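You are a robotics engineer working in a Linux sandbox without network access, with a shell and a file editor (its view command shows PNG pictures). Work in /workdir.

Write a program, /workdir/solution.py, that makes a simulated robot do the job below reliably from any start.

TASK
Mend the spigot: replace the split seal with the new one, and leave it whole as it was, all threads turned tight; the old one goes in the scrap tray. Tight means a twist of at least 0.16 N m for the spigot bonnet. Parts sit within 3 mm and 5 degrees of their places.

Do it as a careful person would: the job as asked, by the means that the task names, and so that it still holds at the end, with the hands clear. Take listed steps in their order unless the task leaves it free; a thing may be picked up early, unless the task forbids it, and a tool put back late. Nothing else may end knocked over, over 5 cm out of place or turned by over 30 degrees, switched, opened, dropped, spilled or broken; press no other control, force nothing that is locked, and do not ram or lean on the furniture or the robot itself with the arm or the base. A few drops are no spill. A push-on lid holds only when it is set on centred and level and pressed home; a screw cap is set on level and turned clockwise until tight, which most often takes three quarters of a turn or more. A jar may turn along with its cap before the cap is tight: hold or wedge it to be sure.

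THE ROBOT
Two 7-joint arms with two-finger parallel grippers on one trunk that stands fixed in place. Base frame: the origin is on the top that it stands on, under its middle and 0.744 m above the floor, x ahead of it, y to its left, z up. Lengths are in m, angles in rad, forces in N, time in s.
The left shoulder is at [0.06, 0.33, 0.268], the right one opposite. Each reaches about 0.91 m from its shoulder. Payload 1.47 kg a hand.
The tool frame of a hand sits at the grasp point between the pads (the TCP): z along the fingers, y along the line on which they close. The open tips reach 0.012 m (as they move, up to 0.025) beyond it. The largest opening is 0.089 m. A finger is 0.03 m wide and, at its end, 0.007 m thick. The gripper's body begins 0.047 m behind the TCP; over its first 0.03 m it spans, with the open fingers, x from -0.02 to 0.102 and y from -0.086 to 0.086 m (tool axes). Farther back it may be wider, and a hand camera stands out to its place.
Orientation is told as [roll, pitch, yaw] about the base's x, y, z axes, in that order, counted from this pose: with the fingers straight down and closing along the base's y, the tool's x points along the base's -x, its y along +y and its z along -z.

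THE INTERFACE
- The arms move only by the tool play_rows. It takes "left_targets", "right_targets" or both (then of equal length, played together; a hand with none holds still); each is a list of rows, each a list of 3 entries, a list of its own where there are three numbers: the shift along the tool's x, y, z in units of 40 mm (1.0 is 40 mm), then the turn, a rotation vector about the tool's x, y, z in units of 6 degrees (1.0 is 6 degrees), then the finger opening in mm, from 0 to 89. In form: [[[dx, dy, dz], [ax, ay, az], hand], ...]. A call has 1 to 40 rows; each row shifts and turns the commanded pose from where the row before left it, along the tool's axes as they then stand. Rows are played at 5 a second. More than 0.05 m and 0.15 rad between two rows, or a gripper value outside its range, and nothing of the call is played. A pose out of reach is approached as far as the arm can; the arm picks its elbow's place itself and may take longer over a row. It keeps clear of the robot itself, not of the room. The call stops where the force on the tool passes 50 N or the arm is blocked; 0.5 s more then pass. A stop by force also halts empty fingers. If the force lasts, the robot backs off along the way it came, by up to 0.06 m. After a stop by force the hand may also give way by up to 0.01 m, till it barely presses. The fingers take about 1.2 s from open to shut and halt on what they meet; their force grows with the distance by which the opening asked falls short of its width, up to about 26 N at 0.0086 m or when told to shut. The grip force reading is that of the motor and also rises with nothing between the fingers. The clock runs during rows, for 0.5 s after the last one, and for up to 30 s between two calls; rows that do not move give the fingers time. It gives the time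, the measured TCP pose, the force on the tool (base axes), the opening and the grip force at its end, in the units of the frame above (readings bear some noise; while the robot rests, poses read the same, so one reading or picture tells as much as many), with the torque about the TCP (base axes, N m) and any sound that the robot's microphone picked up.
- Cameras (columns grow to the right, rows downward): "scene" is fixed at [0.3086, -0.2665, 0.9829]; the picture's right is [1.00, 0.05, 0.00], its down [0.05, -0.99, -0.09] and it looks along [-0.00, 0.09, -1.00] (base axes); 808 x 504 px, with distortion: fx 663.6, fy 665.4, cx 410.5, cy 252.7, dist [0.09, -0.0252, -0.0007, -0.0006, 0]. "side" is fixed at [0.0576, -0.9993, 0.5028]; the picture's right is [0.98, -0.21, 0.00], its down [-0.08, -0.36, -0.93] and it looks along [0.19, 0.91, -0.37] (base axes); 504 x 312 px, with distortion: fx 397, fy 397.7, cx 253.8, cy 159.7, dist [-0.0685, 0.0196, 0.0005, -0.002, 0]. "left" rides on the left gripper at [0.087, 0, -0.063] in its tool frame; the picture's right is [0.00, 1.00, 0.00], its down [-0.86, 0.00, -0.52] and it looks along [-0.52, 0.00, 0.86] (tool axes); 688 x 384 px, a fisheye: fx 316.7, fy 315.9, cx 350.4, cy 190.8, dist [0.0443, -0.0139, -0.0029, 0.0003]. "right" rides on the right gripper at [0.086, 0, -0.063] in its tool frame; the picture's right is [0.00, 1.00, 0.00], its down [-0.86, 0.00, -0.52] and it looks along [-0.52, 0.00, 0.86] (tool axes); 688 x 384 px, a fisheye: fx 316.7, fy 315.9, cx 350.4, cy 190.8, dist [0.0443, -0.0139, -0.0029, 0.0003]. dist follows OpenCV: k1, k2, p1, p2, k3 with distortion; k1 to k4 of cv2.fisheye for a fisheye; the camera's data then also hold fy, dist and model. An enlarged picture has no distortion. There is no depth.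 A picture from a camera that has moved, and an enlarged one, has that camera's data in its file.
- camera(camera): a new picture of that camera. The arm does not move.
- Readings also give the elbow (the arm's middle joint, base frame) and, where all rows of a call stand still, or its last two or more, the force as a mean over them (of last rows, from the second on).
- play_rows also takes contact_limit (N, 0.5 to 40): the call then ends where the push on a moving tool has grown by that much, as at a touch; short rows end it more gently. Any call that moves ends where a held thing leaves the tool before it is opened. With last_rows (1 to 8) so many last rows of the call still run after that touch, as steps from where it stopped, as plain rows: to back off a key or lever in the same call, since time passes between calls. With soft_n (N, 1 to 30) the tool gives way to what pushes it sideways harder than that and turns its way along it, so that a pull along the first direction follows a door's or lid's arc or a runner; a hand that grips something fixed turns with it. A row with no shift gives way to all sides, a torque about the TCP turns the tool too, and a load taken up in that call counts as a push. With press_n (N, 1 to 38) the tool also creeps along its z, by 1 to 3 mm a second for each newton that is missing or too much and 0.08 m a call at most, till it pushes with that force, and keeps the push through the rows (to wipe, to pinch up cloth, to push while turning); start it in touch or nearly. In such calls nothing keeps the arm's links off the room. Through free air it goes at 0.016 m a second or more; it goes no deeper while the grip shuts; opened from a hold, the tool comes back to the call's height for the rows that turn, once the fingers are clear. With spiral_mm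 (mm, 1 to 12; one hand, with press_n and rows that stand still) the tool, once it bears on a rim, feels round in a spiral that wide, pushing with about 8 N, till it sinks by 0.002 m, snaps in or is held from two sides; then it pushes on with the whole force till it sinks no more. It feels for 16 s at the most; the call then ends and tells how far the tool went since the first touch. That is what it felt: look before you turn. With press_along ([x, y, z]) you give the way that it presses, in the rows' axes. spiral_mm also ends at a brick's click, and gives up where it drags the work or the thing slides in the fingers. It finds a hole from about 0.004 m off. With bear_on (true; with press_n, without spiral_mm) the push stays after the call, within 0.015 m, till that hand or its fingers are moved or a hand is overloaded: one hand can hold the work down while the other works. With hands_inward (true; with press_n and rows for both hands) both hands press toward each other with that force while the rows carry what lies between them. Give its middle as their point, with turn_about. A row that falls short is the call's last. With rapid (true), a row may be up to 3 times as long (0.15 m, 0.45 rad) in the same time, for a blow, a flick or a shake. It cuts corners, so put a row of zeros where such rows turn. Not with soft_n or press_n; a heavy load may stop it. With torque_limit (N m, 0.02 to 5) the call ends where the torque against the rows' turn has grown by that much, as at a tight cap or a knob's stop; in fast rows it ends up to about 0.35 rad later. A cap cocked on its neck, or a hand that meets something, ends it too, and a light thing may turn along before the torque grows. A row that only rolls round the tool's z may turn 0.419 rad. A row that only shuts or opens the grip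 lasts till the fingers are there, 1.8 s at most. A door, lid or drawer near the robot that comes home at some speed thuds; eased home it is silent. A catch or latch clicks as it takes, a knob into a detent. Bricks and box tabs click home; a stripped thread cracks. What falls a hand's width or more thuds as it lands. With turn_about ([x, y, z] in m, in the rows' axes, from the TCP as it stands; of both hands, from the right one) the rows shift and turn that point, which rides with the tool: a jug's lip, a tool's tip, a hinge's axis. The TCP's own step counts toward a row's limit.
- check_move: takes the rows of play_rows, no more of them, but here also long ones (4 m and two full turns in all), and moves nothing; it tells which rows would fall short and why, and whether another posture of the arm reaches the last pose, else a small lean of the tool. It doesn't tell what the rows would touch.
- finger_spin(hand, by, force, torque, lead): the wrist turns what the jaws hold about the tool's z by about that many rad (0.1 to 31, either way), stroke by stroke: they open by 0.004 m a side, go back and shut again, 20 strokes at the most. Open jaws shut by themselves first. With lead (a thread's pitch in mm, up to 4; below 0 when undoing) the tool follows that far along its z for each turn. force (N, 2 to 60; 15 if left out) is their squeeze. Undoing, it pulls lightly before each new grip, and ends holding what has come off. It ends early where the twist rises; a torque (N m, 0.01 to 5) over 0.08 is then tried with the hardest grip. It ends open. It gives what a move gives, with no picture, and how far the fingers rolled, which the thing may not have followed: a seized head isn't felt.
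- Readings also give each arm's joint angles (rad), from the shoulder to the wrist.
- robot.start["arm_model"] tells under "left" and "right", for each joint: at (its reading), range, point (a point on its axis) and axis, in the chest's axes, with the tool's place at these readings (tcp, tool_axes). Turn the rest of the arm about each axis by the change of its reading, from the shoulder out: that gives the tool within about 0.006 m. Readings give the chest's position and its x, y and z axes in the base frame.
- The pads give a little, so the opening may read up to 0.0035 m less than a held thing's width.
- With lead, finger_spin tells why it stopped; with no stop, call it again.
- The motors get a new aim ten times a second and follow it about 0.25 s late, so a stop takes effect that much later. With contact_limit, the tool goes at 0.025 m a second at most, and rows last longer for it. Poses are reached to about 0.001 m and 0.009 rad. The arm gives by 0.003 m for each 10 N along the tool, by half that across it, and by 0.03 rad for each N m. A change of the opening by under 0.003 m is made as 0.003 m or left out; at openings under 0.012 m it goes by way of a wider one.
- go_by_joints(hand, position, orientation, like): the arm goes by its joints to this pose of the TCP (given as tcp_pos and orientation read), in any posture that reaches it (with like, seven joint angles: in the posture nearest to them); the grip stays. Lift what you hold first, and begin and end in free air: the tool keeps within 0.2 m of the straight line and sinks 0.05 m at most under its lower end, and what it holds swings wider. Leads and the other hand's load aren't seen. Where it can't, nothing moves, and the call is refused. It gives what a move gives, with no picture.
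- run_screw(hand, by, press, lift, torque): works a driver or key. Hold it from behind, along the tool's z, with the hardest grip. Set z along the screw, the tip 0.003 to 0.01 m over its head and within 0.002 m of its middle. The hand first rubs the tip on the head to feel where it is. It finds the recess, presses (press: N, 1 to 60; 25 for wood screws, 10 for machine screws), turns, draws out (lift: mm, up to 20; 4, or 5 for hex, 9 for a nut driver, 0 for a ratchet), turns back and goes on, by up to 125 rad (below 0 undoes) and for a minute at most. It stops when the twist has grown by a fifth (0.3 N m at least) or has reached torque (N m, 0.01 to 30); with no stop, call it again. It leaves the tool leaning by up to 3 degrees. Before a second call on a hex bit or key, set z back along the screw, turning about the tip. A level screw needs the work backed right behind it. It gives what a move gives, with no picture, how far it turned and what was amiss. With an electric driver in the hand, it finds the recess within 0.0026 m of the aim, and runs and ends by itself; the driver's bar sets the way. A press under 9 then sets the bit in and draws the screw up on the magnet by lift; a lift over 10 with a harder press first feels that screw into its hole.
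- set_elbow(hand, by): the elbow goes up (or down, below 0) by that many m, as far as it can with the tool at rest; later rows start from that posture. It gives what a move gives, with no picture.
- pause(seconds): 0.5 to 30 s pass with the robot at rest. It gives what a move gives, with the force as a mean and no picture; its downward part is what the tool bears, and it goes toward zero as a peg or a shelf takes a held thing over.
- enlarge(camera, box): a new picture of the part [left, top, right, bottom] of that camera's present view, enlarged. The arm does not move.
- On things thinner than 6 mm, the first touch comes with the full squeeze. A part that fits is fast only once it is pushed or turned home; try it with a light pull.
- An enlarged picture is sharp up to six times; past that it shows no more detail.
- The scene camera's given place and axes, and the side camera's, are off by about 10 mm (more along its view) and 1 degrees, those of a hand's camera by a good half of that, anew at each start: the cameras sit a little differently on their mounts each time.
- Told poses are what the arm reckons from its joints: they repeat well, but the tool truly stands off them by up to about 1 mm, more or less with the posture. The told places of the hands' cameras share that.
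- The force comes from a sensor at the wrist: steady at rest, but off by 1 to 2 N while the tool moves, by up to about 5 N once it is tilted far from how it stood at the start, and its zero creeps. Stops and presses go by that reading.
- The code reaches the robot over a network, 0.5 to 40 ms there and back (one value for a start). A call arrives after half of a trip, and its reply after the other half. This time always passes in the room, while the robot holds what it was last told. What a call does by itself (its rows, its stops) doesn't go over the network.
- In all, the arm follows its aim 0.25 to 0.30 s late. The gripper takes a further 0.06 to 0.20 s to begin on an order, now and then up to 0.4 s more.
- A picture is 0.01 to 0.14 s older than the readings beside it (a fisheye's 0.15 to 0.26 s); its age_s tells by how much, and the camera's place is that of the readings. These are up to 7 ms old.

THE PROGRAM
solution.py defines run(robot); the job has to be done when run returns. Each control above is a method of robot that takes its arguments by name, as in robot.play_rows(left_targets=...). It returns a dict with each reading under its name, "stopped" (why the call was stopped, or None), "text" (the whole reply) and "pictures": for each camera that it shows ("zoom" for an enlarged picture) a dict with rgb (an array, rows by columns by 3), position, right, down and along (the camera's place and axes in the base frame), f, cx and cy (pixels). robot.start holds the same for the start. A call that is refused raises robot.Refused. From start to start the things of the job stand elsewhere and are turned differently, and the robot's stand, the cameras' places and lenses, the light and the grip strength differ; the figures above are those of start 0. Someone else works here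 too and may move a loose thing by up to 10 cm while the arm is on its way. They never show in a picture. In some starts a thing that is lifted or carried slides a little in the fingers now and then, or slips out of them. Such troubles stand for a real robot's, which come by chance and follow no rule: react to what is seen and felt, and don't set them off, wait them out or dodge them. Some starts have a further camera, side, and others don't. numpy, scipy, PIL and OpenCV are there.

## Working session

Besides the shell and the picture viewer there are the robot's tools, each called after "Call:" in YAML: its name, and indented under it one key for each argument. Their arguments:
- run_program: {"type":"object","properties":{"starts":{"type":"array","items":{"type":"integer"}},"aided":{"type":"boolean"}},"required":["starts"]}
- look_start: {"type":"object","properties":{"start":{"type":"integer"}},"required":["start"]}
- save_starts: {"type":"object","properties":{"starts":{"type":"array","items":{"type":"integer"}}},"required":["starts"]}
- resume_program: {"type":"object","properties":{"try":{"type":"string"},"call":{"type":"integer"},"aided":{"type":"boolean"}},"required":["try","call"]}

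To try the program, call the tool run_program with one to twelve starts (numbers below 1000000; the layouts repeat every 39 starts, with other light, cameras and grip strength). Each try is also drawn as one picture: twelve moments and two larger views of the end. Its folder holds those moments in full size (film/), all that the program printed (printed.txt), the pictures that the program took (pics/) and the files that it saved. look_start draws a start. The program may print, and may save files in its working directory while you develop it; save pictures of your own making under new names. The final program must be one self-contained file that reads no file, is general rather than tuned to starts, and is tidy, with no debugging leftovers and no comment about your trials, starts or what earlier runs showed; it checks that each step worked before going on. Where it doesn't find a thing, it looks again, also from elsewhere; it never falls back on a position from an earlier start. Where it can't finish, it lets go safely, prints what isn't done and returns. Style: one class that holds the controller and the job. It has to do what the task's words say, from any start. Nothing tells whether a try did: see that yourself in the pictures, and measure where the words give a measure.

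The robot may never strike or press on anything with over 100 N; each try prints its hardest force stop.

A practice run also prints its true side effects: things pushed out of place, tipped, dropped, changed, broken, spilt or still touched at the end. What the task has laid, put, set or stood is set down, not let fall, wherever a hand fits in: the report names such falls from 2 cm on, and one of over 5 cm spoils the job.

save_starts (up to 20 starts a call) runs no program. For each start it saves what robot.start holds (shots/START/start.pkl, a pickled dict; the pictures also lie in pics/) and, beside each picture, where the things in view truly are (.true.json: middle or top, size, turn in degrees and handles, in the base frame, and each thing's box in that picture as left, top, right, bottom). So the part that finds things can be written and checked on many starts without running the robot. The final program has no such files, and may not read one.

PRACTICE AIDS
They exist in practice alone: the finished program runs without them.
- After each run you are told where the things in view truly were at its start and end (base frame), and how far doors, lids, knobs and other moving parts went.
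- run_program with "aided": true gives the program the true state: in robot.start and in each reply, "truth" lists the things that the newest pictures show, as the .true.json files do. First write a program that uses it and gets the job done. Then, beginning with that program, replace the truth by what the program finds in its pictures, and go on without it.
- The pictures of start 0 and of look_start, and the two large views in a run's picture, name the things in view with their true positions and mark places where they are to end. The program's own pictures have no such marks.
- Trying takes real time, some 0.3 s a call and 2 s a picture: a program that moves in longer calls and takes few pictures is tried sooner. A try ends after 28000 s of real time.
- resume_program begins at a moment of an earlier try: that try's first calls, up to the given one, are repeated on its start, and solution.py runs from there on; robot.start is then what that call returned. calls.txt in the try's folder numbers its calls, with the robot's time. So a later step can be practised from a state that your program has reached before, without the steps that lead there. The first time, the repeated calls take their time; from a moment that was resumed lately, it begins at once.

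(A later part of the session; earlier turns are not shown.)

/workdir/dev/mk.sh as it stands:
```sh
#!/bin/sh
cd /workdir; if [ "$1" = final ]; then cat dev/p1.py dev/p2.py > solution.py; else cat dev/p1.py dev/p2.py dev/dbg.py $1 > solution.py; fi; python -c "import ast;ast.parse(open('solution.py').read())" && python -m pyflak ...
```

```bash
cd /workdir && sed -n 421,760p dev/p2.py
```

```text
        self.hand = None
        self.poses = {"spigot": pose, "bonnet": moved(pose, BONNET.home * UP)}
        self.cells = (pose[:3, 3] + grid(0.005, 0.6, 0.6, 0)).reshape(241, 241, 3)
        self.bare = np.zeros(self.cells.shape[:2], bool)
        for name in ("tray", "new seal"):
            found = spot(view, SHAPES[name], self.rests(name), pose[:3, 3], 0.3, 30 if name in PARTS else 3)
            if found and found[0][0] > 0.2:
                self.poses[name] = found[0][1]
        self.chart(view)

    def calibrate_on_fingers(self):
        """A first measure of how the hand camera sits, from where it shows the fingers."""
        self.look()
        view = self.look(self.aim[:3, 3], 0.13)
        (model, tool), shifts = view.fingers, grid(0.0015, 0.018, 0.018, 0.027)
        pose = inv(view.told) @ tool
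        pose = moved(pose, shifts[outline_scores(view, model, pose, shifts, 0.001).argmax()])
        x, share = fit_edges([view], lambda x, _: [(model, moved(pose, x), 1)], [0.005] * 3,
                             (0.003, 0.002, 0.001, 0.0006))
        if share < 0.15:
            raise RuntimeError("the fingers do not stand out in the hand camera's picture")
        self.mounts[self.hand] = inv(view.told) @ tool @ inv(moved(pose, x))

    def measure_spigot(self):
        """Looks at the spigot from close by and from several sides, and measures it and the camera's mount."""
        self.set_fingers(0.056)
        centre = self.poses["spigot"][:3, 3]
        self.hover(centre + 0.1 * UP, 0.19)
        self.calibrate_on_fingers()
        if self.lever_heading is None:
            pose = self.spot_spigot(self.look(), centre, 0.1)
            if pose is None:
                raise RuntimeError("the hand camera does not show the spigot")
            self.poses.update(spigot=pose, bonnet=moved(pose, BONNET.home * UP))
        top, views, swivels = self.poses["spigot"][:3, 3] + 0.1 * UP, [], []
        for _ in range(3):
            swivels.append(self.hover(top, 0.09, swivels))
            self.look()
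            views.append(self.look(top, 0.21))
        self.fit_spigot(views)
        if self.lever_heading is None:
            self.lever_heading = bearing(self.poses["bonnet"][:3, 0])

    def fit_spigot(self, views):
        """Fits the spigot and the camera's mount together; at first the camera only pivots on the finger tips."""
        names = ["spigot", "bonnet"] if self.on_spigot("bonnet") else ["spigot"]
        tips = frame(carry(inv(self.lens.on_tool), tip_reach(self.opening) * UP))

        def camera(x, view):
            return view.pose @ tips @ frame(x[:3], x[3:6]) @ inv(tips)

        def places(x):
            return {name: moved(self.poses[name], x[6:9], turn * UP) for name, turn in zip(names, np.cumsum(x[9:]))}

        def arrange(x, view, finger_weight):
            things = [(SHAPES[name], pose, 1) for name, pose in places(x).items()] + [(*view.fingers, finger_weight)]
            return [(model, inv(camera(x, view)) @ pose, weight) for model, pose, weight in things]

        spread = [0.01] * 5 + [0.01 if self.lever_heading is None else 0.00003, 0.1, 0.05]
        rough, _ = fit_edges(views, lambda x, view: arrange(x, view, 0), [0.0003] * 3 + spread,
                             (0.008, 0.006, 0.004, 0.003, 0.002, 0.001))
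        fine, share = fit_edges(views, lambda x, view: arrange(rough + x, view, 1), [0.003] * 3 + spread,
                                (0.0015, 0.001, 0.0007, 0.0007))
        if share < 0.5:
            raise RuntimeError("the spigot's edges do not fit its model")
        self.mounts[self.hand] = inv(views[0].told) @ camera(rough + fine, views[0])
        self.poses.update(places(rough + fine))
        self.table = self.cells[..., 2] = self.poses["spigot"][2, 3]

    def on_spigot(self, name):
        offset = self.poses[name][:3, 3] - self.poses["spigot"][:3, 3]
        return bool(norm(offset[:2]) < 0.012 and offset[2] > 0.04)

    def in_tray(self, point):
        return "tray" in self.poses and bool((abs(carry(inv(self.poses["tray"]), point)[:2]) < (0.04, 0.05)).all())

    def floor(self, point):
        """Height of the table, or of the tray's floor or the spigot's plate, under a point."""
        x, y, _ = carry(inv(self.poses["spigot"]), point)
        return self.table + 0.004 * (self.in_tray(point) or (-0.03 < x < 0.085 and abs(y) < 0.044))

    def rests(self, name, fallen=False):
        """The ways in which a thing can stand on a level top, or lie there if it has fallen."""
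        if not fallen:
            headings = {"tray": angles(12) / 2, "bonnet": angles(16)}.get(name, [0.0])
            return [frame(turn=heading * UP) for heading in headings]
        sides = []
        for roll in angles(8 if name == "bonnet" else 1):
            tilted = [frame(turn=(0, tilt, 0)) @ frame(turn=roll * UP) for tilt in np.arange(1.45, 2.1, 0.01)]
            tilted = [moved(pose, -carry(pose, SHAPES[name].points)[:, 2].min() * UP) for pose in tilted]
            sides.append(min(tilted, key=lambda pose: carry(pose, PARTS[name].centre * UP)[2]))
        return [frame(turn=angle * UP) @ side for angle in angles(24) for side in sides]

    def sightings(self, name, view, centre, radius, expected):
        """Poses (with how well they fit, the best first) at which a view shows a loose thing."""
        def refine(pose, tilt=0.0):
            tilt = max(tilt, 0.2 * (lies(pose) and name == "bonnet"))
            turn = 0.2 * (lies(pose) or "seal" not in name)
            if name in PARTS:
                lowest = carry(pose, SHAPES[name].points)[:, 2].min()
                pose = moved(pose, (self.floor(carry(pose, 0.012 * UP)) - lowest) * UP)
            return self.measure(name, view, pose, [0.005, 0.005, 0, tilt, tilt, turn])[::-1]

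        found = [refine(pose) for pose in expected]
        centre = np.r_[centre[:2], self.table]
        for fallen in (False, True)[:1 + (name in PARTS)]:
            if all(fit < 0.8 for fit, _ in found):
                count = (12 if fallen else 40) if name == "new seal" else 4
                guesses = spot(view, SHAPES[name], self.rests(name, fallen), centre, radius, count)
                found += [refine(pose) for _, pose in guesses[:6]]
        found.sort(key=lambda pair: -pair[0])
        if name in PARTS and found and found[0][0] < (0.8 if lies(found[0][1]) else FOUND[name]):
            tipped = [refine(pose, 0.2) for _, pose in found[:6]]  # it may rest on some edge
            found += [(fit - 0.1, pose) for fit, pose in tipped]
        return sorted(found, key=lambda pair: -pair[0])

    def confirm(self, name, pose):
        """Notes the thing's pose if an enlarged picture shows it about there. Returns whether it does."""
        model = SHAPES[name]
        mark = carry(pose, model.mark)
        view = self.look(mark, 0.1 + model.mark_size)
        fit, pose = self.sightings(name, view, mark, 0.03 + model.mark_size / 2, [pose])[0]
        unmoved = name in self.poses and abs(pose - self.poses[name])[:3, 2:].max() < 0.003
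        found = fit > FOUND[name] - 0.12 * unmoved
        if found:
            self.poses[name] = pose
        return found

    def sight(self, name, centre):
        """Looks for a thing around a place, from where the hand is. Returns whether it was found."""
        view, last = self.look(), self.poses.get(name)
        fitted = last is not None and self.on_spigot(name)
        if fitted and self.shows_on_spigot(name, view):
            return True
        tried = []
        for fit, pose in self.sightings(name, view, centre, 0.3, [] if fitted or last is None else [last]):
            mark = carry(pose, SHAPES[name].mark)
            if fit > 0.35 and len(tried) < 3 and all(norm(mark - other) > 0.02 for other in tried):
                tried.append(mark)
                if self.confirm(name, pose):
                    return True
        dropped_there = last is not None and norm((last - self.poses["spigot"])[:2, 3]) < 0.03
        if dropped_there and self.shows_on_spigot(name, view):
            self.poses[name] = moved(self.poses["spigot"], PARTS[name].home * UP)
            return True
        return False

    def shows_on_spigot(self, name, view):
        height, span = (0.125, 0.01) if name == "bonnet" else (RIM, 0.006)
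        points = self.poses["spigot"][:3, 3] + height * UP + grid(0.001, span, span, 0)
        return colour_of(view, points, SHAPES[name].colour).mean() > 0.25

    def shows_in_tray(self):
        """Whether the hand camera shows the split seal's colour inside the tray."""
        points = carry(self.poses["tray"], grid(0.001, 0.04, 0.05, 0) + 0.015 * UP)
        return colour_of(self.look(), points, TAN).mean() > 0.02

    def shows_bare(self, point):
        """Whether the hand camera shows bare table around a point, as far as the hand and its load let it."""
        view = self.look()
        points = carry(inv(view.pose), point + grid(0.004, 0.028, 0.028, 0))
        unseen = ~in_picture(view, project(view, points))
        for model, pose in self.in_front(view, "tray"):
            for planes in model.planes:
                unseen |= covered(carry(inv(pose), points), inv(pose)[:3, 3], planes - [0, 0, 0, 0.002])
        return np.maximum(colour_at(view, project(view, points), GREEN), unseen).mean() > 0.8

    def locate(self, name):
        """Finds a thing anew: where it was last seen, then from higher up, then all around."""
        spigot, held = self.poses["spigot"][:3, 3], self.held
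        last = np.r_[self.poses.get(name, self.poses["spigot"])[:2, 3], self.table]
        around = [p for p in np.vstack([last + 0.15 * circle(5), last + 0.33 * circle(8)])
                  if self.look_up(self.room, np.linspace(spigot, p)).min() > -0.015]
        swivels = []
        for point, height in [(last, 0.2), (last, 0.3), (spigot, 0.3)] + [(p, 0.34) for p in around]:
            try:
                swivels.append(self.hover(point, height, swivels[-2:]))
            except RuntimeError:
                if self.held != held:
                    raise
            if self.sight(name, point):
                return
        raise RuntimeError(f"the {name} is nowhere to be seen")

    def get_ready(self, name, *places):
        """Finds a part, with the arm that suits both it and the places where it is needed."""
        self.locate(name)
        if self.choose_arm(name, *places):
            self.measure_spigot()
            self.locate(name)

    # ------------------------------------------------------------ picking and placing

    def grips(self, name, pose, leans=(0,), endwise=False):
        """Tool poses that take a part as it stands, or as it lies: then by its thick end or by both ends."""
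        part = PARTS[name]
        turns = np.radians([70, 90, 110, -70, -90, -110] if endwise else [0, 180])
        headings = bearing(pose[:3, 2]) + turns if lies(pose) else bearing(pose[:3, 0]) + angles(48)
        poses = []
        for heading, lean in product(headings, np.radians(leans)):
            turn = frame(turn=heading * UP) @ DOWNWARD @ frame(turn=(0, lean, 0))
            slant = norm(np.cross(turn[:3, 2], pose[:3, 2]))
            tips = carry(pose, ((0.003 if lies(pose) else part.tips) + 0.015 * slant) * UP)
            if endwise:
                tips = carry(pose, part.height / 2 * UP) + 0.015 * turn[:3, 2]
            if lies(pose):
                tips[2] = self.floor(tips) + 0.003 + 0.015 * abs(np.sin(lean))
            poses.append(moved(turn, tips) @ frame(-tip_reach(part.width) * UP))
        return np.array(poses)

    def open_for(self, name):
        """Opens the fingers for a loose part. Returns the grips on it, and what speaks against each.

        A grip along the part's axis is best. One by its two ends serves where it lies in a cramped place.
        """
        pose, part = self.poses[name], PARTS[name]
        self.set_fingers(part.width + 0.02)
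        if not lies(pose):
            goals = self.grips(name, pose, np.linspace(-37.5, 37.5, 11))
            return goals, 3 * slants(inv(pose) @ goals)
        goals, endwise = (self.grips(name, pose, range(-60, 61, 10), way) for way in (False, True))
        if self.effort(goals, [name]).min() < self.effort(endwise, [name]).min() + (0.7 if part is SEAL else 5):
            return goals, slants(goals) if name == "split seal" else askew(goals, pose)
        self.set_fingers(part.height + 0.02)
        return endwise, 0.5 * slants(endwise) + abs(endwise[:, :3, 0] @ pose[:3, 2])

    def lower(self, goal):
        if self.line(goal, 0.005, contact_limit=6):
            raise RuntimeError("the hand touched something on its way down")

    def close_on(self, name):
        self.set_fingers(0.0)
        part, in_hand = PARTS[name], inv(self.tool()) @ self.poses[name]
        across = 2 * part.radius if lies(self.poses[name]) else part.width
        if abs(self.read("finger_gap") - (part.height if abs(in_hand[1, 2]) > 0.7 else across)) > 0.004:
            raise RuntimeError(f"the fingers did not close on the {name}")
        in_hand[1, 3] = -in_hand[1, 2] * part.height / 2  # the fingers centre the part
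        self.held, self.in_hand = name, in_hand

    def release(self):
        """Opens the fingers just clear of the part, where it is."""
        if abs(self.aim - self.tool())[2, 3] > 0.003:
            self.line(self.tool())  # unbends the arm, so that it does not spring
        if self.held:
            self.poses[self.held], self.held = self.tool() @ self.in_hand, None
        self.set_fingers(min(0.089, round(float(self.read("finger_gap")) + 0.016, 3)))

    def pick_up(self, name, cost=lambda goals: 0.0):
        """Takes a loose part, once a close look confirms its place; cost adds to the rating of the grips."""
        part = PARTS[name]
        ends = np.outer([0, part.height], UP)
        for _ in range(3):
            before = carry(self.poses[name], ends)
            goals, costs = self.open_for(name)
            goal = self.approach(goals, costs + cost(goals), part.height - part.tips + 0.025, [name])
            if not self.confirm(name, self.poses[name]):
                break
            shifts = carry(self.poses[name], ends) - before
            if norm(shifts, axis=1).max() < 0.003:
                self.lower(moved(goal, shifts.mean(0)))
                self.close_on(name)
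                return self.rise()
        raise RuntimeError(f"the {name} is no longer where it was")

    def check_hold(self):
        """Looks whether the part has slid down in the fingers, and allows for it. Returns how far."""
        tool = self.tool()
        pose = tool @ self.in_hand
        view = self.look(carry(pose, PARTS[self.held].height / 2 * UP), 0.11)
        fits = [self.measure(self.held, view, moved(pose, -slide * UP), [0.0001, 0.001, 0.003, 0, 0, 0], tool)
                for slide in (0, 0.003, 0.006, 0.009, 0.012)]
        seen, fit = max(fits, key=lambda pair: pair[1])
        slide = pose[2, 3] - seen[2, 3]
        slide *= slide > 0.0015 and fit > 0.12
        self.in_hand = inv(tool) @ moved(pose, -slide * UP)
        if slide > 0.008:
            raise RuntimeError(f"the {self.held} has slid too far in the fingers")
        return slide

    def fetch(self, name, courses):
        """Takes a part with a grip that suits one of these courses, each a list of poses that it has to pass.

        The bonnet is taken by two of its twelve flats. A part that lies, or can only be taken far aslant,
        is first stood elsewhere.
        """
        def cost(goals):
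            grips = inv(self.poses[name]) @ goals
            efforts = np.max([[self.effort(pose @ grips, [*PARTS, "neck"]) for pose in course]
                              for course in courses], axis=1).min(0)
            usable = slants(grips) < 0.42
            off_flats = abs(np.cos(6 * bearing(grips[:, :3, 1]))) * (slants(grips) < 0.7) * (name == "bonnet")
            return np.where(usable, efforts, efforts[usable].min(initial=9) + 1) + 1.2 * off_flats

        for _ in range(4):
            self.pick_up(name, cost)
            if slants(self.in_hand) < 0.42:
                return
            self.put_on_table()
            self.get_ready(name, "spigot", "spigot")
        raise RuntimeError(f"the {name} cannot be taken from above")

    def holds_at(self, point, rest=np.eye(4)):
        """Tool poses that rest the held part on a point in this way, turned to all headings."""
        return np.array([frame(point, angle * UP) for angle in angles(48)]) @ rest @ inv(self.in_hand)

    def set_down(self, goal):
        """Lowers the held part till it touches, lets go and lifts the hand."""
        self.lower(moved(goal, 0.018 * UP))
        if not self.line(moved(goal, -0.01 * UP), 0.0015, contact_limit=3):
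            raise RuntimeError(f"the {self.held} met nothing to stand on")
        self.release()
        self.rise()

    def free_spots(self):
        """Places on the bare table near the spigot with room around them, the best first."""
        points = self.cells[::3, ::3].reshape(-1, 3)
        points = points[norm(points - self.poses["spigot"][:3, 3], axis=1) < 0.35]
        posts = self.posts()
        space = np.minimum(self.look_up(0.005 * distance_transform_edt(self.bare), points),
                           (norm(points[:, None, :2] - posts[:, :2], axis=2) - posts[:, 2]).min(1))
        points, space = points[space > 0.03], space[space > 0.03]
        costs = norm(points - self.poses["spigot"][:3, 3], axis=1) + 12 * np.maximum(0.075 - space, 0)
        for swivel in np.linspace(-1.9, 1.9, 5):
            stances = np.c_[points + 0.027 * UP, np.tile([swivel, 0, 0], (len(points), 1))]
            costs += 0.2 * np.minimum(self.strain(self.poses_of(stances)), 1.5)
        spots = []
        for point in points[np.argsort(costs)]:
            if all(norm(point - other) > 0.04 for other in spots):
                spots.append(point)
        return spots[:6]

    def ways_to_put(self, point):
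        """Tool poses that put the held part on a point, and what speaks against each.

        A part held well aslant may be let go a little tipped, for it rights itself. One that was found
        lying may be laid down again, so that the next grip can come from its top end.
        """
        name, found = self.held, self.poses[self.held]
        axis = unit(np.cross(self.in_hand[2, :3], -UP))
        for tip in [0.0, 0.13, 0.26] if slants(self.in_hand) > 0.55 else [0.0]:
```

```bash
cd /workdir && sed -n 761,1083p dev/p2.py
```

```text
            goals = self.holds_at(point, frame(PARTS[name].radius * np.sin(tip) * UP, tip * axis))
            yield from ((goal, tip) for goal in goals[slants(goals) < 1.05])
        if lies(found):
            for goal in self.holds_at(point, moved(found, -np.r_[found[:2, 3], self.floor(found[:3, 3])]))[::2]:
                pose = goal @ self.in_hand
                grips = self.grips(name, pose, (-60, -50, -40, 40, 50, 60))
                yield goal, 0.7 + (self.effort(grips) + askew(grips, pose)).min()

    def put_on_table(self):
        """Puts the held part on a spot that the hand camera shows to be bare."""
        for _ in range(6):
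            options = [(goal, cost + 0.06 * rank) for rank, point in enumerate(self.free_spots())
                       for goal, cost in self.ways_to_put(point)]
            if not options:
                break
            goal = self.approach(*map(np.array, zip(*options)), 0.09)
            point = np.r_[carry(goal @ self.in_hand, 0.02 * UP)[:2], self.table]
            if self.shows_bare(point):
                return self.set_down(goal)
            self.bare &= norm(self.cells - point, axis=-1) > 0.03
        raise RuntimeError(f"there is no free place for the {self.held}")

    def put_in_tray(self):
        for _ in range(4):
            self.locate("tray")
            tray = self.poses["tray"]
            goals = self.poses_over(carry(tray, 0.004 * UP))
            for goal in goals:
                outline = carry(goal @ self.in_hand, SHAPES[self.held].points[::5]) - goal[:3, 3]
                goal[:3, 3] -= [*outline[:, :2].mean(0), outline[:, 2].min()]
            tipping = norm((goals @ self.in_hand - self.poses[self.held])[:, 2, :3], axis=1)
            goal = self.approach(goals, 0.5 * slants(goals) + 1.5 * tipping, 0.06)
            if self.confirm("tray", tray) and norm((self.poses["tray"] - tray)[:3, 3]) < 0.01:
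                return self.set_down(goal)
        raise RuntimeError("the tray is no longer where it was")

    # ------------------------------------------------------------ working at the spigot

    def foot_height(self):
        return (self.tool() @ self.in_hand)[2, 3] - self.table

    def twist(self):
        """The torque on the tool about the spigot's axis."""
        arm = self.read("tcp_pos") - self.poses["spigot"][:3, 3]
        return (self.read("torque") + np.cross(arm, self.read("ft_force")))[2]

    def orbit(self, turns, lead=0.0):
        """The aim turned about the spigot's axis by each of these angles, rising by lead for each rad."""
        axis = frame(self.poses["spigot"][:3, 3])
        return np.array([axis @ frame(lead * turn * UP, turn * UP) @ inv(axis) @ self.aim for turn in turns])

    def swivel_range(self):
        """The swivels between which the open hand can turn where it is."""
        swivel, ends = self.swivel(), []
        opening, self.opening = self.opening, 0.058
        for way in (-1, 1):
            turns = way * np.arange(0, max(0.1, 2.7 - way * swivel), 0.15)
            poses = self.orbit(turns)
            strains = self.strain(poses, [*PARTS, "spigot"])
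            count = min(self.reachable_rows(poses), np.cumprod(strains < strains[0] + 0.8).sum())
            ends.append(swivel + turns[max(0, count - 2)])
        self.opening, self.widest_range = opening, max(self.widest_range, ends, key=np.ptp)
        return ends

    def spin(self, angle, step=0.35, **limit):
        """Turns the hand about the spigot's axis, anticlockwise; a held bonnet follows its thread."""
        step = min(step, 0.13) if slants(self.aim) > 0.03 else step
        turns = np.linspace(0, angle, int(abs(angle) / step) + 2)[1:]
        return self.play(self.orbit(turns, PITCH / TURN if self.held else 0.0), **limit)

    def regrip_bonnet(self, swivel):
        """Lets go of the bonnet, turns back to this swivel and takes hold again."""
        if self.held:
            self.release()
        self.spin(swivel - self.swivel())
        self.correct_aim()
        foot = self.poses["spigot"][:3, 3] + max(self.poses["bonnet"][2, 3] - self.table, BONNET.home) * UP
        goals = self.grips("bonnet", frame(foot, bearing(self.aim[:3, 0]) * UP), LEANS)
        self.line(min(goals, key=lambda goal: norm(goal - self.aim)))
        self.close_on("bonnet")

    def feel_axis(self):
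        """Corrects the spigot's place by where a grip on one of its parts has drawn the hand."""
        tool, spigot = self.tool(), self.poses["spigot"]
        across = tool[:3, 1] * [1, 1, 0]
        self.poses["spigot"] = moved(spigot, 0.6 * across * np.clip(across @ (tool - spigot)[:3, 3], -0.003, 0.003))

    def reach_for(self, name):
        """Puts the open fingers around a part that is on the spigot, where the hand has most room to turn."""
        part, ignore = PARTS[name], [*PARTS, "neck"]
        self.poses[name] = frame([*self.poses["spigot"][:2, 3], self.poses[name][2, 3]],
                                 bearing(self.poses[name][:3, 0]) * UP)
        self.set_fingers(part.width + 0.016)
        goals = self.grips(name, self.poses[name], LEANS)
        swivels = self.stances_of(goals)[:, 3]
        costs = np.minimum(self.strain(goals, ignore), 1) + 0.15 * (np.clip(swivels, *self.widest_range) != swivels)
        costs = gaussian_filter(costs.reshape(-1, len(LEANS)), (5, 0), mode="wrap").ravel()
        costs += np.interp(slants(goals), [0, 0.13, 0.4], [0, 0.35, 0.7])
        self.lower(self.approach(goals, costs, part.height - part.tips + 0.015, ignore))

    def reach_for_turning(self):
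        self.reach_for("bonnet")
        low, high = self.swivel_range()
        if high - low < 0.25:
            raise RuntimeError("the hand has no room to turn")
        return low, high

    def press_stem(self, force):
        """Presses shut fingers on the seal in the neck. Returns how far above its seat it then is."""
        self.set_fingers(0.0)
        goals = self.poses_over(self.poses["spigot"][:3, 3] + (SEAL.home + SEAL.height) * UP, tip_reach(0.0))
        goals[:, 2, 3] += 0.005 * np.tan(slants(goals))  # leaning tips meet the edge of the stem's top
        goal = self.approach(goals, 3 * slants(goals), 0.035, [*PARTS, "neck"])
        if not self.line(moved(goal, -0.008 * UP), 0.002, contact_limit=3):
            raise RuntimeError("there is no seal in the neck")
        if force:
            self.push(goal[2, 3] - 0.004, force)
            self.line(self.tool())
        height = self.tool()[2, 3] - goal[2, 3]
        self.rise(0.16)
        return height

    def feel_height(self):
        """Corrects all heights, and with them the hand camera's, by a touch on the seated split seal."""
        error = self.press_stem(0)
        if abs(error) > 0.007:
            raise RuntimeError("the fingers touched something else than the split seal")
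        self.poses = {name: moved(pose, error * UP) for name, pose in self.poses.items()}
        self.poses["split seal"] = moved(self.poses["spigot"], SEAL.home * UP)
        self.table = self.cells[..., 2] = self.table + error
        self.mounts[self.hand] = self.mounts[self.hand] @ frame(-error * self.lens.on_tool[2, :3])

    def pull_seal(self, name):
        self.poses[name] = moved(self.poses["spigot"], (SEAL.home + self.press_stem(0)) * UP)
        self.reach_for(name)
        self.close_on(name)
        self.feel_axis()
        self.push(self.aim[2, 3] + RIM - self.foot_height(), PRESS)
        if self.foot_height() < RIM - 0.003:
            raise RuntimeError(f"the {name} does not come out")
        self.rise()

    def enter(self, goal):
        """Sets the held part into or over the neck, feeling for the way in, and leaves it lightly pressed."""
        goal = moved(goal, self.check_hold() * UP)
        above = (RIM + 0.009 + self.table - (goal @ self.in_hand)[2, 3]) * UP
        for offset in [0 * UP, *0.0013 * circle(6)]:
            self.lower(moved(goal, offset + above))
            self.line(moved(goal, offset - 0.006 * UP), 0.001, contact_limit=5)
            self.push(goal[2, 3] - 0.006, 8)
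            self.line(self.tool())
            if self.foot_height() < RIM - 0.002:
                return self.push(goal[2, 3] - 0.006, 3)
            self.line(moved(goal, offset + above))
        raise RuntimeError(f"the {self.held} does not pass the spigot's rim")

    def unscrew(self):
        low, high = self.reach_for_turning()
        for _ in range(int(5 * TURN / (high - low)) + 1):
            self.regrip_bonnet(low)
            self.feel_axis()
            self.spin(high - low)
            if not self.line(moved(self.aim, 0.008 * UP), 0.001, contact_limit=7):
                self.spin(max(low - high, -1.6) / 2)  # to where the arm has room to rise
                return self.rise()
            self.feel_axis()
        raise RuntimeError("the bonnet does not come off its thread")

    def tighten(self, left):
        """Turns the bonnet clockwise by about this angle: briskly while it is loose, then in small steps."""
        low, high = self.reach_for_turning()
        zero, snug, twists = self.twist(), left < 0.4, []
        while left > -2 * TURN and len(twists) < 40:
            if not self.held or self.swivel() < low + 0.03:
                self.regrip_bonnet(min(high, low + 1.0) if snug else high)
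            before = self.swivel()
            if snug:
                self.spin(-0.03)
            else:
                angle, step = (left - 1.0, 0.35) if left > 1.05 else (1.8, 0.05)
                snug = self.spin(-min(angle, before - low), step, torque_limit=0.2)
                self.feel_axis()
            left -= before - self.swivel()
            twist = self.twist() - zero
            snug = snug or twist > 0.1
            twists += [twist] if snug else []
            if twist > FIRM or twist > TIGHT and (left < 0.015 or np.sum(np.array(twists) > TIGHT) > 10):
                self.release()
                self.spin((low + high) / 2 - self.swivel())
                return self.rise(0.2)
        raise RuntimeError("the bonnet does not get tight")

    # ------------------------------------------------------------ the job

    def survey(self):
        if self.lever_heading is None:
            self.find_spigot()
            self.choose_arm("new seal", "tray", "spigot", "spigot", "spigot")
        self.measure_spigot()
        self.get_ready("new seal", "tray", "spigot", "spigot", "spigot")

    def take_off_bonnet(self):
        self.locate("bonnet")
        if self.on_spigot("bonnet"):
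            self.unscrew()
            self.put_on_table()

    def scrap_split_seal(self):
        name = "split seal"
        if name not in self.poses:
            self.feel_height()
        self.locate("tray")
        if self.on_spigot(name) or not self.shows_in_tray():
            self.get_ready(name, "tray")
            if self.on_spigot(name):
                self.pull_seal(name)
            else:
                self.pick_up(name)
            self.put_in_tray()
            self.locate("tray")
            if not self.shows_in_tray():
                raise RuntimeError("the split seal is not in the tray")

    def seat_new_seal(self):
        name = "new seal"
        self.get_ready(name, "spigot", "spigot")
        if not self.on_spigot(name):
            self.fetch(name, [[moved(self.poses["spigot"], RIM * UP, angle * UP)] for angle in angles(12)])
            seat = self.poses["spigot"][:3, 3] + SEAL.home * UP
            self.enter(self.approach(self.holds_at(seat), 0.0, 0.06, ["neck"]))
            self.push(self.holds_at(seat)[0, 2, 3] + 0.002, PRESS)
            if self.foot_height() > RIM - 0.015:
                raise RuntimeError("the new seal does not go into the neck")
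            self.release()
            self.rise(0.16)
        if all(self.press_stem(force) > 0.002 for force in (20, PRESS)):
            self.pull_seal(name)
            raise RuntimeError("the new seal does not go home")

    def screw_on_bonnet(self):
        name = "bonnet"
        self.get_ready(name, "spigot", "spigot")
        if self.on_spigot(name):  # left there loose or askew
            self.take_off_bonnet()
            self.locate(name)
        turn = (self.lever_heading + THREAD) * UP  # set on like this, the lever ends as it was
        self.fetch(name, [[frame(self.poses["spigot"][:3, 3] + (RIM + lift) * UP, turn - spin * UP)
                           for lift, spin in product((0, 0.04), (0, 0.4))]])
        start = frame(self.poses["spigot"][:3, 3] + THREAD_START * UP, turn)
        self.enter(self.approach([start @ inv(self.in_hand)], 0.0, 0.05, [*PARTS, "neck"]))
        first = min(0.8, self.swivel() - self.swivel_range()[0])
        self.spin(-first)
        self.release()
        self.rise()
        left = THREAD - first
        for _ in range(3):
            self.tighten(left)
            left = self.lever_error()
            if not np.radians(3) < left < np.radians(15):
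                break
        if abs(left) > np.radians(4):
            raise RuntimeError("the lever does not point as it did before")

    def lever_error(self):
        """Looks whether the bonnet is down on the spigot. Returns by what angle it stands short of how it was."""
        home = frame(self.poses["spigot"][:3, 3] + BONNET.home * UP, self.lever_heading * UP)
        view = self.look(carry(home, 0.02 * UP), 0.15)
        seen, fit = max((self.measure("bonnet", view, home @ turn, [0.001, 0.001, 0.004, 0, 0, 0.2])
                         for turn in self.rests("bonnet")), key=lambda pair: pair[1])
        error = inv(home) @ seen
        if fit < 0.5 or error[2, 3] > 0.003:
            raise RuntimeError("the bonnet is not down on the spigot")
        return bearing(error[:3, 0])

    def let_go(self):
        """Leaves the hand empty and above the work. A part that is fast on the spigot stays there."""
        if self.held:
            self.line(self.tool())
            if self.foot_height() > RIM or not self.line(moved(self.aim, 0.02 * UP), 0.002, contact_limit=4):
                self.rise()
                self.put_on_table()
        if self.opening == 0:
            self.release()
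        if self.hand:
            self.rise()

    def withdraw(self):
        """Takes the hand clear of the work. A part that found no better place is set down where it is."""
        if self.held:
            self.line(moved(self.aim, -self.foot_height() * UP), 0.003, contact_limit=3)
            self.release()
        if self.hand:
            self.rise(0.3)

    def attempt(self, tries, *actions):
        """Runs the actions, afresh after any trouble. Returns whether they went through."""
        self.shunned = []
        for self.troubles in range(tries):
            try:
                for action in actions:
                    action()
                return True
            except RuntimeError as trouble:
                print(f"Trouble: {trouble}")
                self.shunned.append(self.last_goal)
        return False

    def run(self):
        steps = [("find the spigot and the new seal", self.survey),
                 ("take the bonnet off", self.take_off_bonnet),
                 ("put the split seal in the scrap tray", self.scrap_split_seal),
                 ("seat the new seal", self.seat_new_seal),
                 ("screw the bonnet on tight", self.screw_on_bonnet),
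                 ("see that the split seal is still in the tray", self.scrap_split_seal)]
        while steps and self.attempt(6, self.let_go, steps[0][1]):
            steps.pop(0)
        self.attempt(2, self.let_go)
        self.attempt(2, self.withdraw)
        print("Not done: " + "; ".join(what for what, _ in steps) if steps else "The spigot is mended.")


def run(robot):
    SpigotMender(robot).run()
```

```bash
cd /workdir && cat dev/dbg.py; cat dev/sum.sh; cat tmp/tw.py; ls runs | tail -15
```

```text
# ===== debug wrapper
import time, traceback, pickle, functools
np.set_printoptions(precision=4, suppress=True, linewidth=220, legacy="1.25")
def log(*a):
    open("log.txt", "a").write(" ".join(str(x) for x in a) + "\n")
def mm(v): return (np.asarray(v) * 1000).round(1)
_fit = fit_edges
def fit_edges(views, arrange, spread, *a):
    x, share = _fit(views, arrange, spread, *a)
    if len(x) != 6: log("      fit", mm(x), round(share, 2))
    return x, share
class Dbg(SpigotMender):
    truth = {}; n = 0; views = []; arms = []
    def call(self, control, **kw):
        try: r = super().call(control, **kw)
        except RuntimeError as e:
            log("   REFUSED", e); raise
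        Dbg.n += 1
        for t in r.get("truth") or []:
            if "centre" in t: self.truth[t["name"]] = dict(t, at=Dbg.n)
        h = self.hand
        if control == "check_move":
            if "short" in r["text"]: log(f"   #{self.n} check", re.sub(r"(\d+), [\d, ]+", r"\1.. ", r["text"], 1)[:170])
        elif control not in ("camera", "enlarge"):
            opt = {k: v for k, v in kw.items() if "targets" not in k and k not in ("hand", "position", "orientation")}
            st = self.stances_of(self.tool())[0]
            self.arms.append(dict(n=self.n, hand=h, flipped=self.flipped, tool=self.tool(), elbow=r[h + "_elbow"], joints=r[h + "_joint angles"], leant="leant" in r["text"]))
            extra = " | ".join(l for l in r["text"].split("\n") if not l.startswith(("left_", "right_", "chest", "t:")) and "joints allow" not in l)
            extra = re.sub(r"stopped in row (\d+) \(\w+ hand\): (the force on the tool changed by as much as was asked|the torque grew by the amount asked)[^|]*", r"STOP\1 ", extra)
            log(f"   #{self.n} t={r['t']} n={len(kw.get(h + '_targets', []))} {opt or ''} xy={mm(st[:2])} h={mm(st[2] - self.table)} sw={st[3]:.2f} ln={norm(st[4:]):.2f} F={r[h + '_ft_force']} Tz={r[h + '_torque'][2]} gap={mm(r[h + '_finger_gap'])} gf={r[h + '_grasp_force']} {extra[:200]}")
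        else:
            self.pic = next(iter(r["pictures"].values()))
        return r
    def tru(self, name):
        t = self.truth.get({"bonnet": "spigot bonnet", "tray": "scrap tray"}.get(name, name))
        return t if t and t["at"] == Dbg.n else None
    def err(self, name, pose):
        t = self.tru(name)
        if not t: return ""
        c = carry(pose, (PARTS[name].height / 2 if name in PARTS else 0.011) * UP)
        return f"ERR {mm(c - t['centre'])} yaw {np.degrees(wrap(bearing(pose[:3, 0]) - np.radians(t['yaw']))):.0f} truetilt {t.get('tilt')}"
    def look(self, *a, **k):
        v = super().look(*a, **k)
        self.views.append(dict(n=self.n, pic={k: x for k, x in self.pic.items() if k != "rgb"}, key=int(self.pic["rgb"].sum()), tool=self.tool(), gap=float(self.read("finger_gap")), mount=inv(v.told) @ v.pose,
                               poses={k: p.copy() for k, p in self.poses.items()}, held=self.held, in_hand=self.in_hand, table=self.table, hand=self.hand, flipped=self.flipped, truth={k: t for k, t in self.truth.items() if t["at"] == Dbg.n}))
        return v
    def sightings(self, name, view, centre, radius, expected):
        t0 = time.time(); f = super().sightings(name, view, centre, radius, expected)
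        self.views[-1].setdefault("asks", []).append((name, np.array(centre), radius, expected))
        log(f"   #{self.n} sight {name} r={radius}", [round(a, 2) for a, _ in f[:4]], *((mm(f[0][1][:3, 3]), "tilt", round(np.degrees(np.arccos(np.clip(f[0][1][2, 2], -1, 1)))), self.err(name, f[0][1])) if f else (self.tru(name),)), f"{time.time() - t0:.1f}s")
        return f
    def check_hold(self):
        before, name = self.in_hand, self.held
        slide = super().check_hold(); t = self.tru(name); mid = PARTS[name].height / 2 * UP
        self.views[-1]["hold"] = True
        log(f"   #{self.n} hold {name} slide", mm(slide), *(("TRUE-shift", mm(carry(inv(self.tool()), t["centre"]) - carry(before, mid)), "tilt", t["tilt"]) if t else ()))
        return slide
    def measure(self, *a):
        out = super().measure(*a); self.fits.append(out); return out
    fits = []
    def lever_error(self):
        self.fits = []
        try: return super().lever_error()
        finally:
            out = max(self.fits, key=lambda p: p[1])
            log(f"   #{self.n} FINAL bonnet dz", mm(out[0][2, 3] - self.table - BONNET.home), "dyaw", np.degrees(wrap(bearing(out[0][:3, 0]) - self.lever_heading)).round(1), "fit", round(out[1], 2), self.err("bonnet", out[0]))
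    def measure_spigot(self):
        super().measure_spigot()
        log("   SPIGOT", mm(self.poses["spigot"][:3, 3]), self.err("bonnet", self.poses["bonnet"]), "mount", mm(self.mounts[self.hand][:3, 3]), self.hand, self.flipped)
    def feel_axis(self):
        super().feel_axis(); log("      axis", mm(self.poses["spigot"][:2, 3]))
def traced(name):
    def f(self, *a, **k):
        if name != "shows_on_spigot": log(name, *[x for x in a if isinstance(x, (str, int))])
        try: out = getattr(SpigotMender, name)(self, *a, **k)
        except RuntimeError as e:
            log("!!", name, e); raise
        if out is not None and name in ("swivel_range", "choose_arm", "shows_on_spigot", "shows_in_tray", "press_stem"): log("   ->", name, np.round(np.array(out, float), 4))
        if name == "enter": log("   -> enter foot", mm(self.foot_height()))
        return out
    return f
for _n in "survey choose_arm locate pick_up set_down put_on_table swivel_range unscrew take_off_bonnet scrap_split_seal seat_new_seal screw_on_bonnet press_stem pull_seal tighten enter shows_on_spigot shows_in_tray put_in_tray".split():
    if hasattr(SpigotMender, _n): setattr(Dbg, _n, traced(_n))
def run(robot):
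    m = Dbg(robot)
    try: m.run()
    except Exception:
        log(traceback.format_exc()); print(traceback.format_exc()[-200:])
    pickle.dump(dict(arms=m.arms, views=m.views, bare=m.bare, room=m.room, origin=None if m.cells is None else m.cells[0, 0], poses=m.poses, shoulders=m.shoulders), open("dbg.pkl", "wb"))
#!/bin/sh
for r in "$@"; do python - "$r" <<'P'
import re,sys
L=open(sys.argv[1]+'/log.txt').read().split('\n'); o=[sys.argv[1][5:]]; ln=''; last=''; z={}
for l in L:
    if ' ln=' in l: ln=re.findall(r'ln=([\d.]+)',l)[0]; ln='' if float(ln)<0.04 else '/L'+ln
    if 'SPIGOT' in l: o.append('S'+' '.join((re.findall(r'ERR (\[.*?\])',l) or [''])[0].split())+' '+' '.join(l.split()[-2:]))
    elif ' hold ' in l:
        v=[abs(float(x)) for x in re.findall(r'-?\d+\.?\d*',l.split('slide')[1])]
        if max(v)>1.4: o.append('hold '+' '.join(l.split('slide')[1].replace('TRUE-shift','').split()))
    elif 'FINAL' in l: o.append(' '.join(l.split('bonnet')[1].split('ERR')[0].split()))
    elif '-> press' in l: o.append('p%.1f'%(1000*float(l.split()[-1]))+ln)
    elif '-> enter' in l: o.append('e'+l.split()[-1]+ln)
    elif '-> swivel' in l: a,b=map(float,re.findall(r'-?[\d.]+',l.split('range')[1])); o.append('sw%.1f:%.1f'%(a,b)+ln)
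    elif ' sight ' in l and 'r=0.3' not in l: z.setdefault(l.split('sight ')[1][0],[]).append(float(re.findall(r'\[([\d.]*)',l)[0] or 0))
    elif 'leant' in l: o.append('LEANT'+l.split()[0])
    elif (l.startswith('!!') and not last.startswith('!!')) or 'Error' in l: o.append(l[:100])
    last=l
print(' | '.join(o)[:900],'| min',*[k+str(min(v)) for k,v in z.items()],'checks',sum('would fall' in l for l in L))
P
done
import re,sys
for r in sys.argv[1:]:
    s=open(r+'/log.txt').read()
    for part in s.split('\ntighten')[1:]:
        part,fin=part.split('FINAL')[0],(part.split('FINAL')+[''])[1].split('\n')[0]
        o=[]; prev=None; tot=0
        for l in part.split('\n'):
            m=re.search(r'n=(\d+) .*h=([\d.]+) sw=(-?[\d.]+) .*F=\[(.*?)\] Tz=(-?[\d.]+) gap=([\d.]+)',l)
            if not m: continue
            sw=float(m[3]); F=[float(x) for x in m[4].split(',')]
            if float(m[6])<45 and (prev is None or abs(sw-prev)>0.015):
                d=0 if prev is None else prev-sw; tot+=d
                o.append(f"{m[5]}" if 0<d<0.06 else f"[{d:.2f} h{m[2]} F{(F[0]**2+F[1]**2)**.5:.0f},{F[2]:.0f} T{m[5]}]")
            prev=sw
        print(r[5:], fin[8:34], f'{tot:.2f}', ' '.join(o))
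049_start1013
049_start1014
049_start1015
050_start1016
050_start1017
050_start1018
050_start1019
050_start1020
050_start1021
050_start1022
050_start1023
050_start1024
050_start1025
050_start1026
050_start1027
```

```bash
cd /workdir && dev/sum.sh runs/050* && python tmp/tw.py runs/050* | cut -c1-60,61-700 | awk '{print $1,$2,$3,$4,$5,$6, "...", $(NF-3),$(NF-2),$(NF-1),$NF}'
```

```text
050_start1016 | S left False | sw-2.4:2.5 | !! unscrew the bonnet slipped out of the fingers | sw-2.4:2.5 | p0.1 | p0.1 | e57.7 | p-0.4 | e78.2 | sw-2.5:2.4 | sw-2.5:2.4 | dz 0.2 dyaw 3.3 fit 0.94 | sw-2.5:2.4 | dz 0.1 dyaw 0.3 fit 0.95 | min n0.89 t0.88 b0.88 checks 0
050_start1017 | S right True | sw-1.4:1.5/L0.40 | p-0.7 | p0.1 | e76.1 | p-0.3 | S left False | e78.8 | sw-0.8:2.5 | sw0.3:2.4 | dz 0.3 dyaw -8.0 fit 0.91 | !! screw_on_bonnet the lever does not point as it did before | sw0.4:2.5 | e78.6 | sw-0.7:2.4 | sw0.3:2.4 | dz 0.3 dyaw 1.3 fit 0.91 | min n0.79 t0.76 b0.84 checks 8
050_start1018 | S left False | sw-1.0:2.5 | p0.3 | p0.1 | e58.0 | p-0.2 | e78.7 | sw-1.0:2.4 | sw-0.9:2.4 | dz 0.4 dyaw 4.2 fit 0.92 | sw-0.9:2.5 | dz 0.4 dyaw 2.0 fit 0.86 | min n0.79 t0.59 b0.87 checks 0
050_start1019 | S right True | sw-2.1:-0.8 | p-0.1 | p0.0 | e78.5 | p-0.4 | !! pick_up the bonnet slipped out of the fingers | !! pick_up the bonnet slipped out of the fingers | !! pick_up the fingers did not close on the bonnet | e79.0 | sw-2.0:-0.8 | sw-2.1:-0.9 | dz 0.3 dyaw 2.2 fit 0.93 | min n0.75 t0.81 b0.4 checks 6
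050_start1020 | S right True | sw-2.1:2.1 | p0.4 | p-0.2 | e75.4 | p-0.5 | e78.9 | sw-2.2:2.2 | sw-2.1:2.1 | dz 0.2 dyaw -1.2 fit 0.94 | min n0.9 t0.73 b0.9 checks 0
050_start1021 | S left False | sw-2.5:2.5 | p-0.1 | p0.2 | e74.9 | p-0.1 | e78.5 | sw-2.5:2.4 | sw-2.5:2.4 | dz 0.3 dyaw 1.6 fit 0.92 | min n0.93 t0.68 b0.88 checks 0
050_start1022 | S left False | sw1.2:2.4/L0.26 | p0.1/L0.17 | p-0.2/L0.17 | e58.0/L0.27 | p-0.5/L0.18 | e78.4/L0.13 | sw1.4:2.4/L0.13 | sw1.2:2.4/L0.27 | dz 0.1 dyaw 1.9 fit 0.85 | min n0.94 t0.68 b0.9 checks 3
050_start1023 | S left False | sw-2.5:2.4 | p-0.3 | p0.0 | e57.9 | p-0.3 | e78.9 | sw-2.5:2.5 | sw-2.5:2.5 | dz 0.0 dyaw 1.6 fit 0.95 | min n0.7 t0.66 b0.96 checks 0
050_start1024 | S left False | sw-0.7:2.5 | p0.8 | p-0.1 | e58.2 | p-0.1 | e78.8 | sw-0.8:2.5 | sw-0.7:2.4 | dz 0.0 dyaw 1.0 fit 0.89 | min n0.29 t0.61 b0.87 checks 0
050_start1025 | S left False | sw-2.5:2.5 | p-0.1 | p-0.1 | e78.4 | p-0.1 | e78.3 | sw-2.4:2.5 | sw-2.4:2.5 | dz 0.3 dyaw 0.4 fit 0.96 | min n0.93 t0.72 b0.96 checks 0
050_start1026 | S left False | sw-2.5:2.4 | p0.5 | p-0.1 | e77.2 | p-0.3 | e78.4 | sw-2.5:2.5 | sw-2.4:2.5 | dz 0.3 dyaw -0.2 fit 0.89 | min n0.83 t0.7 b0.94 checks 0
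050_start1027 | S left False | sw-2.5:2.4 | p-0.2 | p-0.1 | e75.3 | p-0.4 | e78.8 | sw-2.5:2.5 | sw-2.5:2.5 | dz 0.1 dyaw 0.2 fit 0.95 | min n0.77 t0.8 b0.93 checks 0
050_start1016 dz 0.2 dyaw 3.3 fit ... T-0.23] 0.19 0.21 0.24
050_start1016 dz 0.1 dyaw 0.3 fit ... 0.95 0.05 0.24 0.26
050_start1017 dz 0.3 dyaw -8.0 fit ... T-0.22] 0.21 0.2 0.25
050_start1017 dz 0.3 dyaw 1.3 fit ... 0.21 0.23 0.27 0.28
050_start1018 dz 0.4 dyaw 4.2 fit ... 0.22 0.21 0.26 0.27
050_start1018 dz 0.4 dyaw 2.0 fit ... 0.86 0.05 0.26 0.29
050_start1019 dz 0.3 dyaw 2.2 fit ... 0.25 0.26 0.26 0.29
050_start1020 dz 0.2 dyaw -1.2 fit ... 0.22 0.22 0.26 0.28
050_start1021 dz 0.3 dyaw 1.6 fit ... 0.22 0.22 0.26 0.27
050_start1022 dz 0.1 dyaw 1.9 fit ... 0.23 0.24 0.23 0.26
050_start1023 dz 0.0 dyaw 1.6 fit ... 0.23 0.21 0.27 0.26
050_start1024 dz 0.0 dyaw 1.0 fit ... 0.21 0.25 0.24 0.27
050_start1025 dz 0.3 dyaw 0.4 fit ... 0.24 0.25 0.23 0.27
050_start1026 dz 0.3 dyaw -0.2 fit ... 0.23 0.25 0.3 0.31
050_start1027 dz 0.1 dyaw 0.2 fit ... 0.25 0.27 0.28 0.3
```

```bash
cd /workdir && dev/mk.sh final && grep -n -i -E "open\(|pickle|truth|debug|print\(|trial|earlier run" solution.py; awk 'length>120' solution.py | wc -l
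```

```text
1465 solution.py
608:            trial = [*path[::-(1 + len(path) // 36)][::-1], *then]
609:            if self.reachable_rows(trial) == len(trial):
1446:                print(f"Trouble: {trouble}")
1461:        print("Not done: " + "; ".join(what for what, _ in steps) if steps else "The spigot is mended.")
0
```

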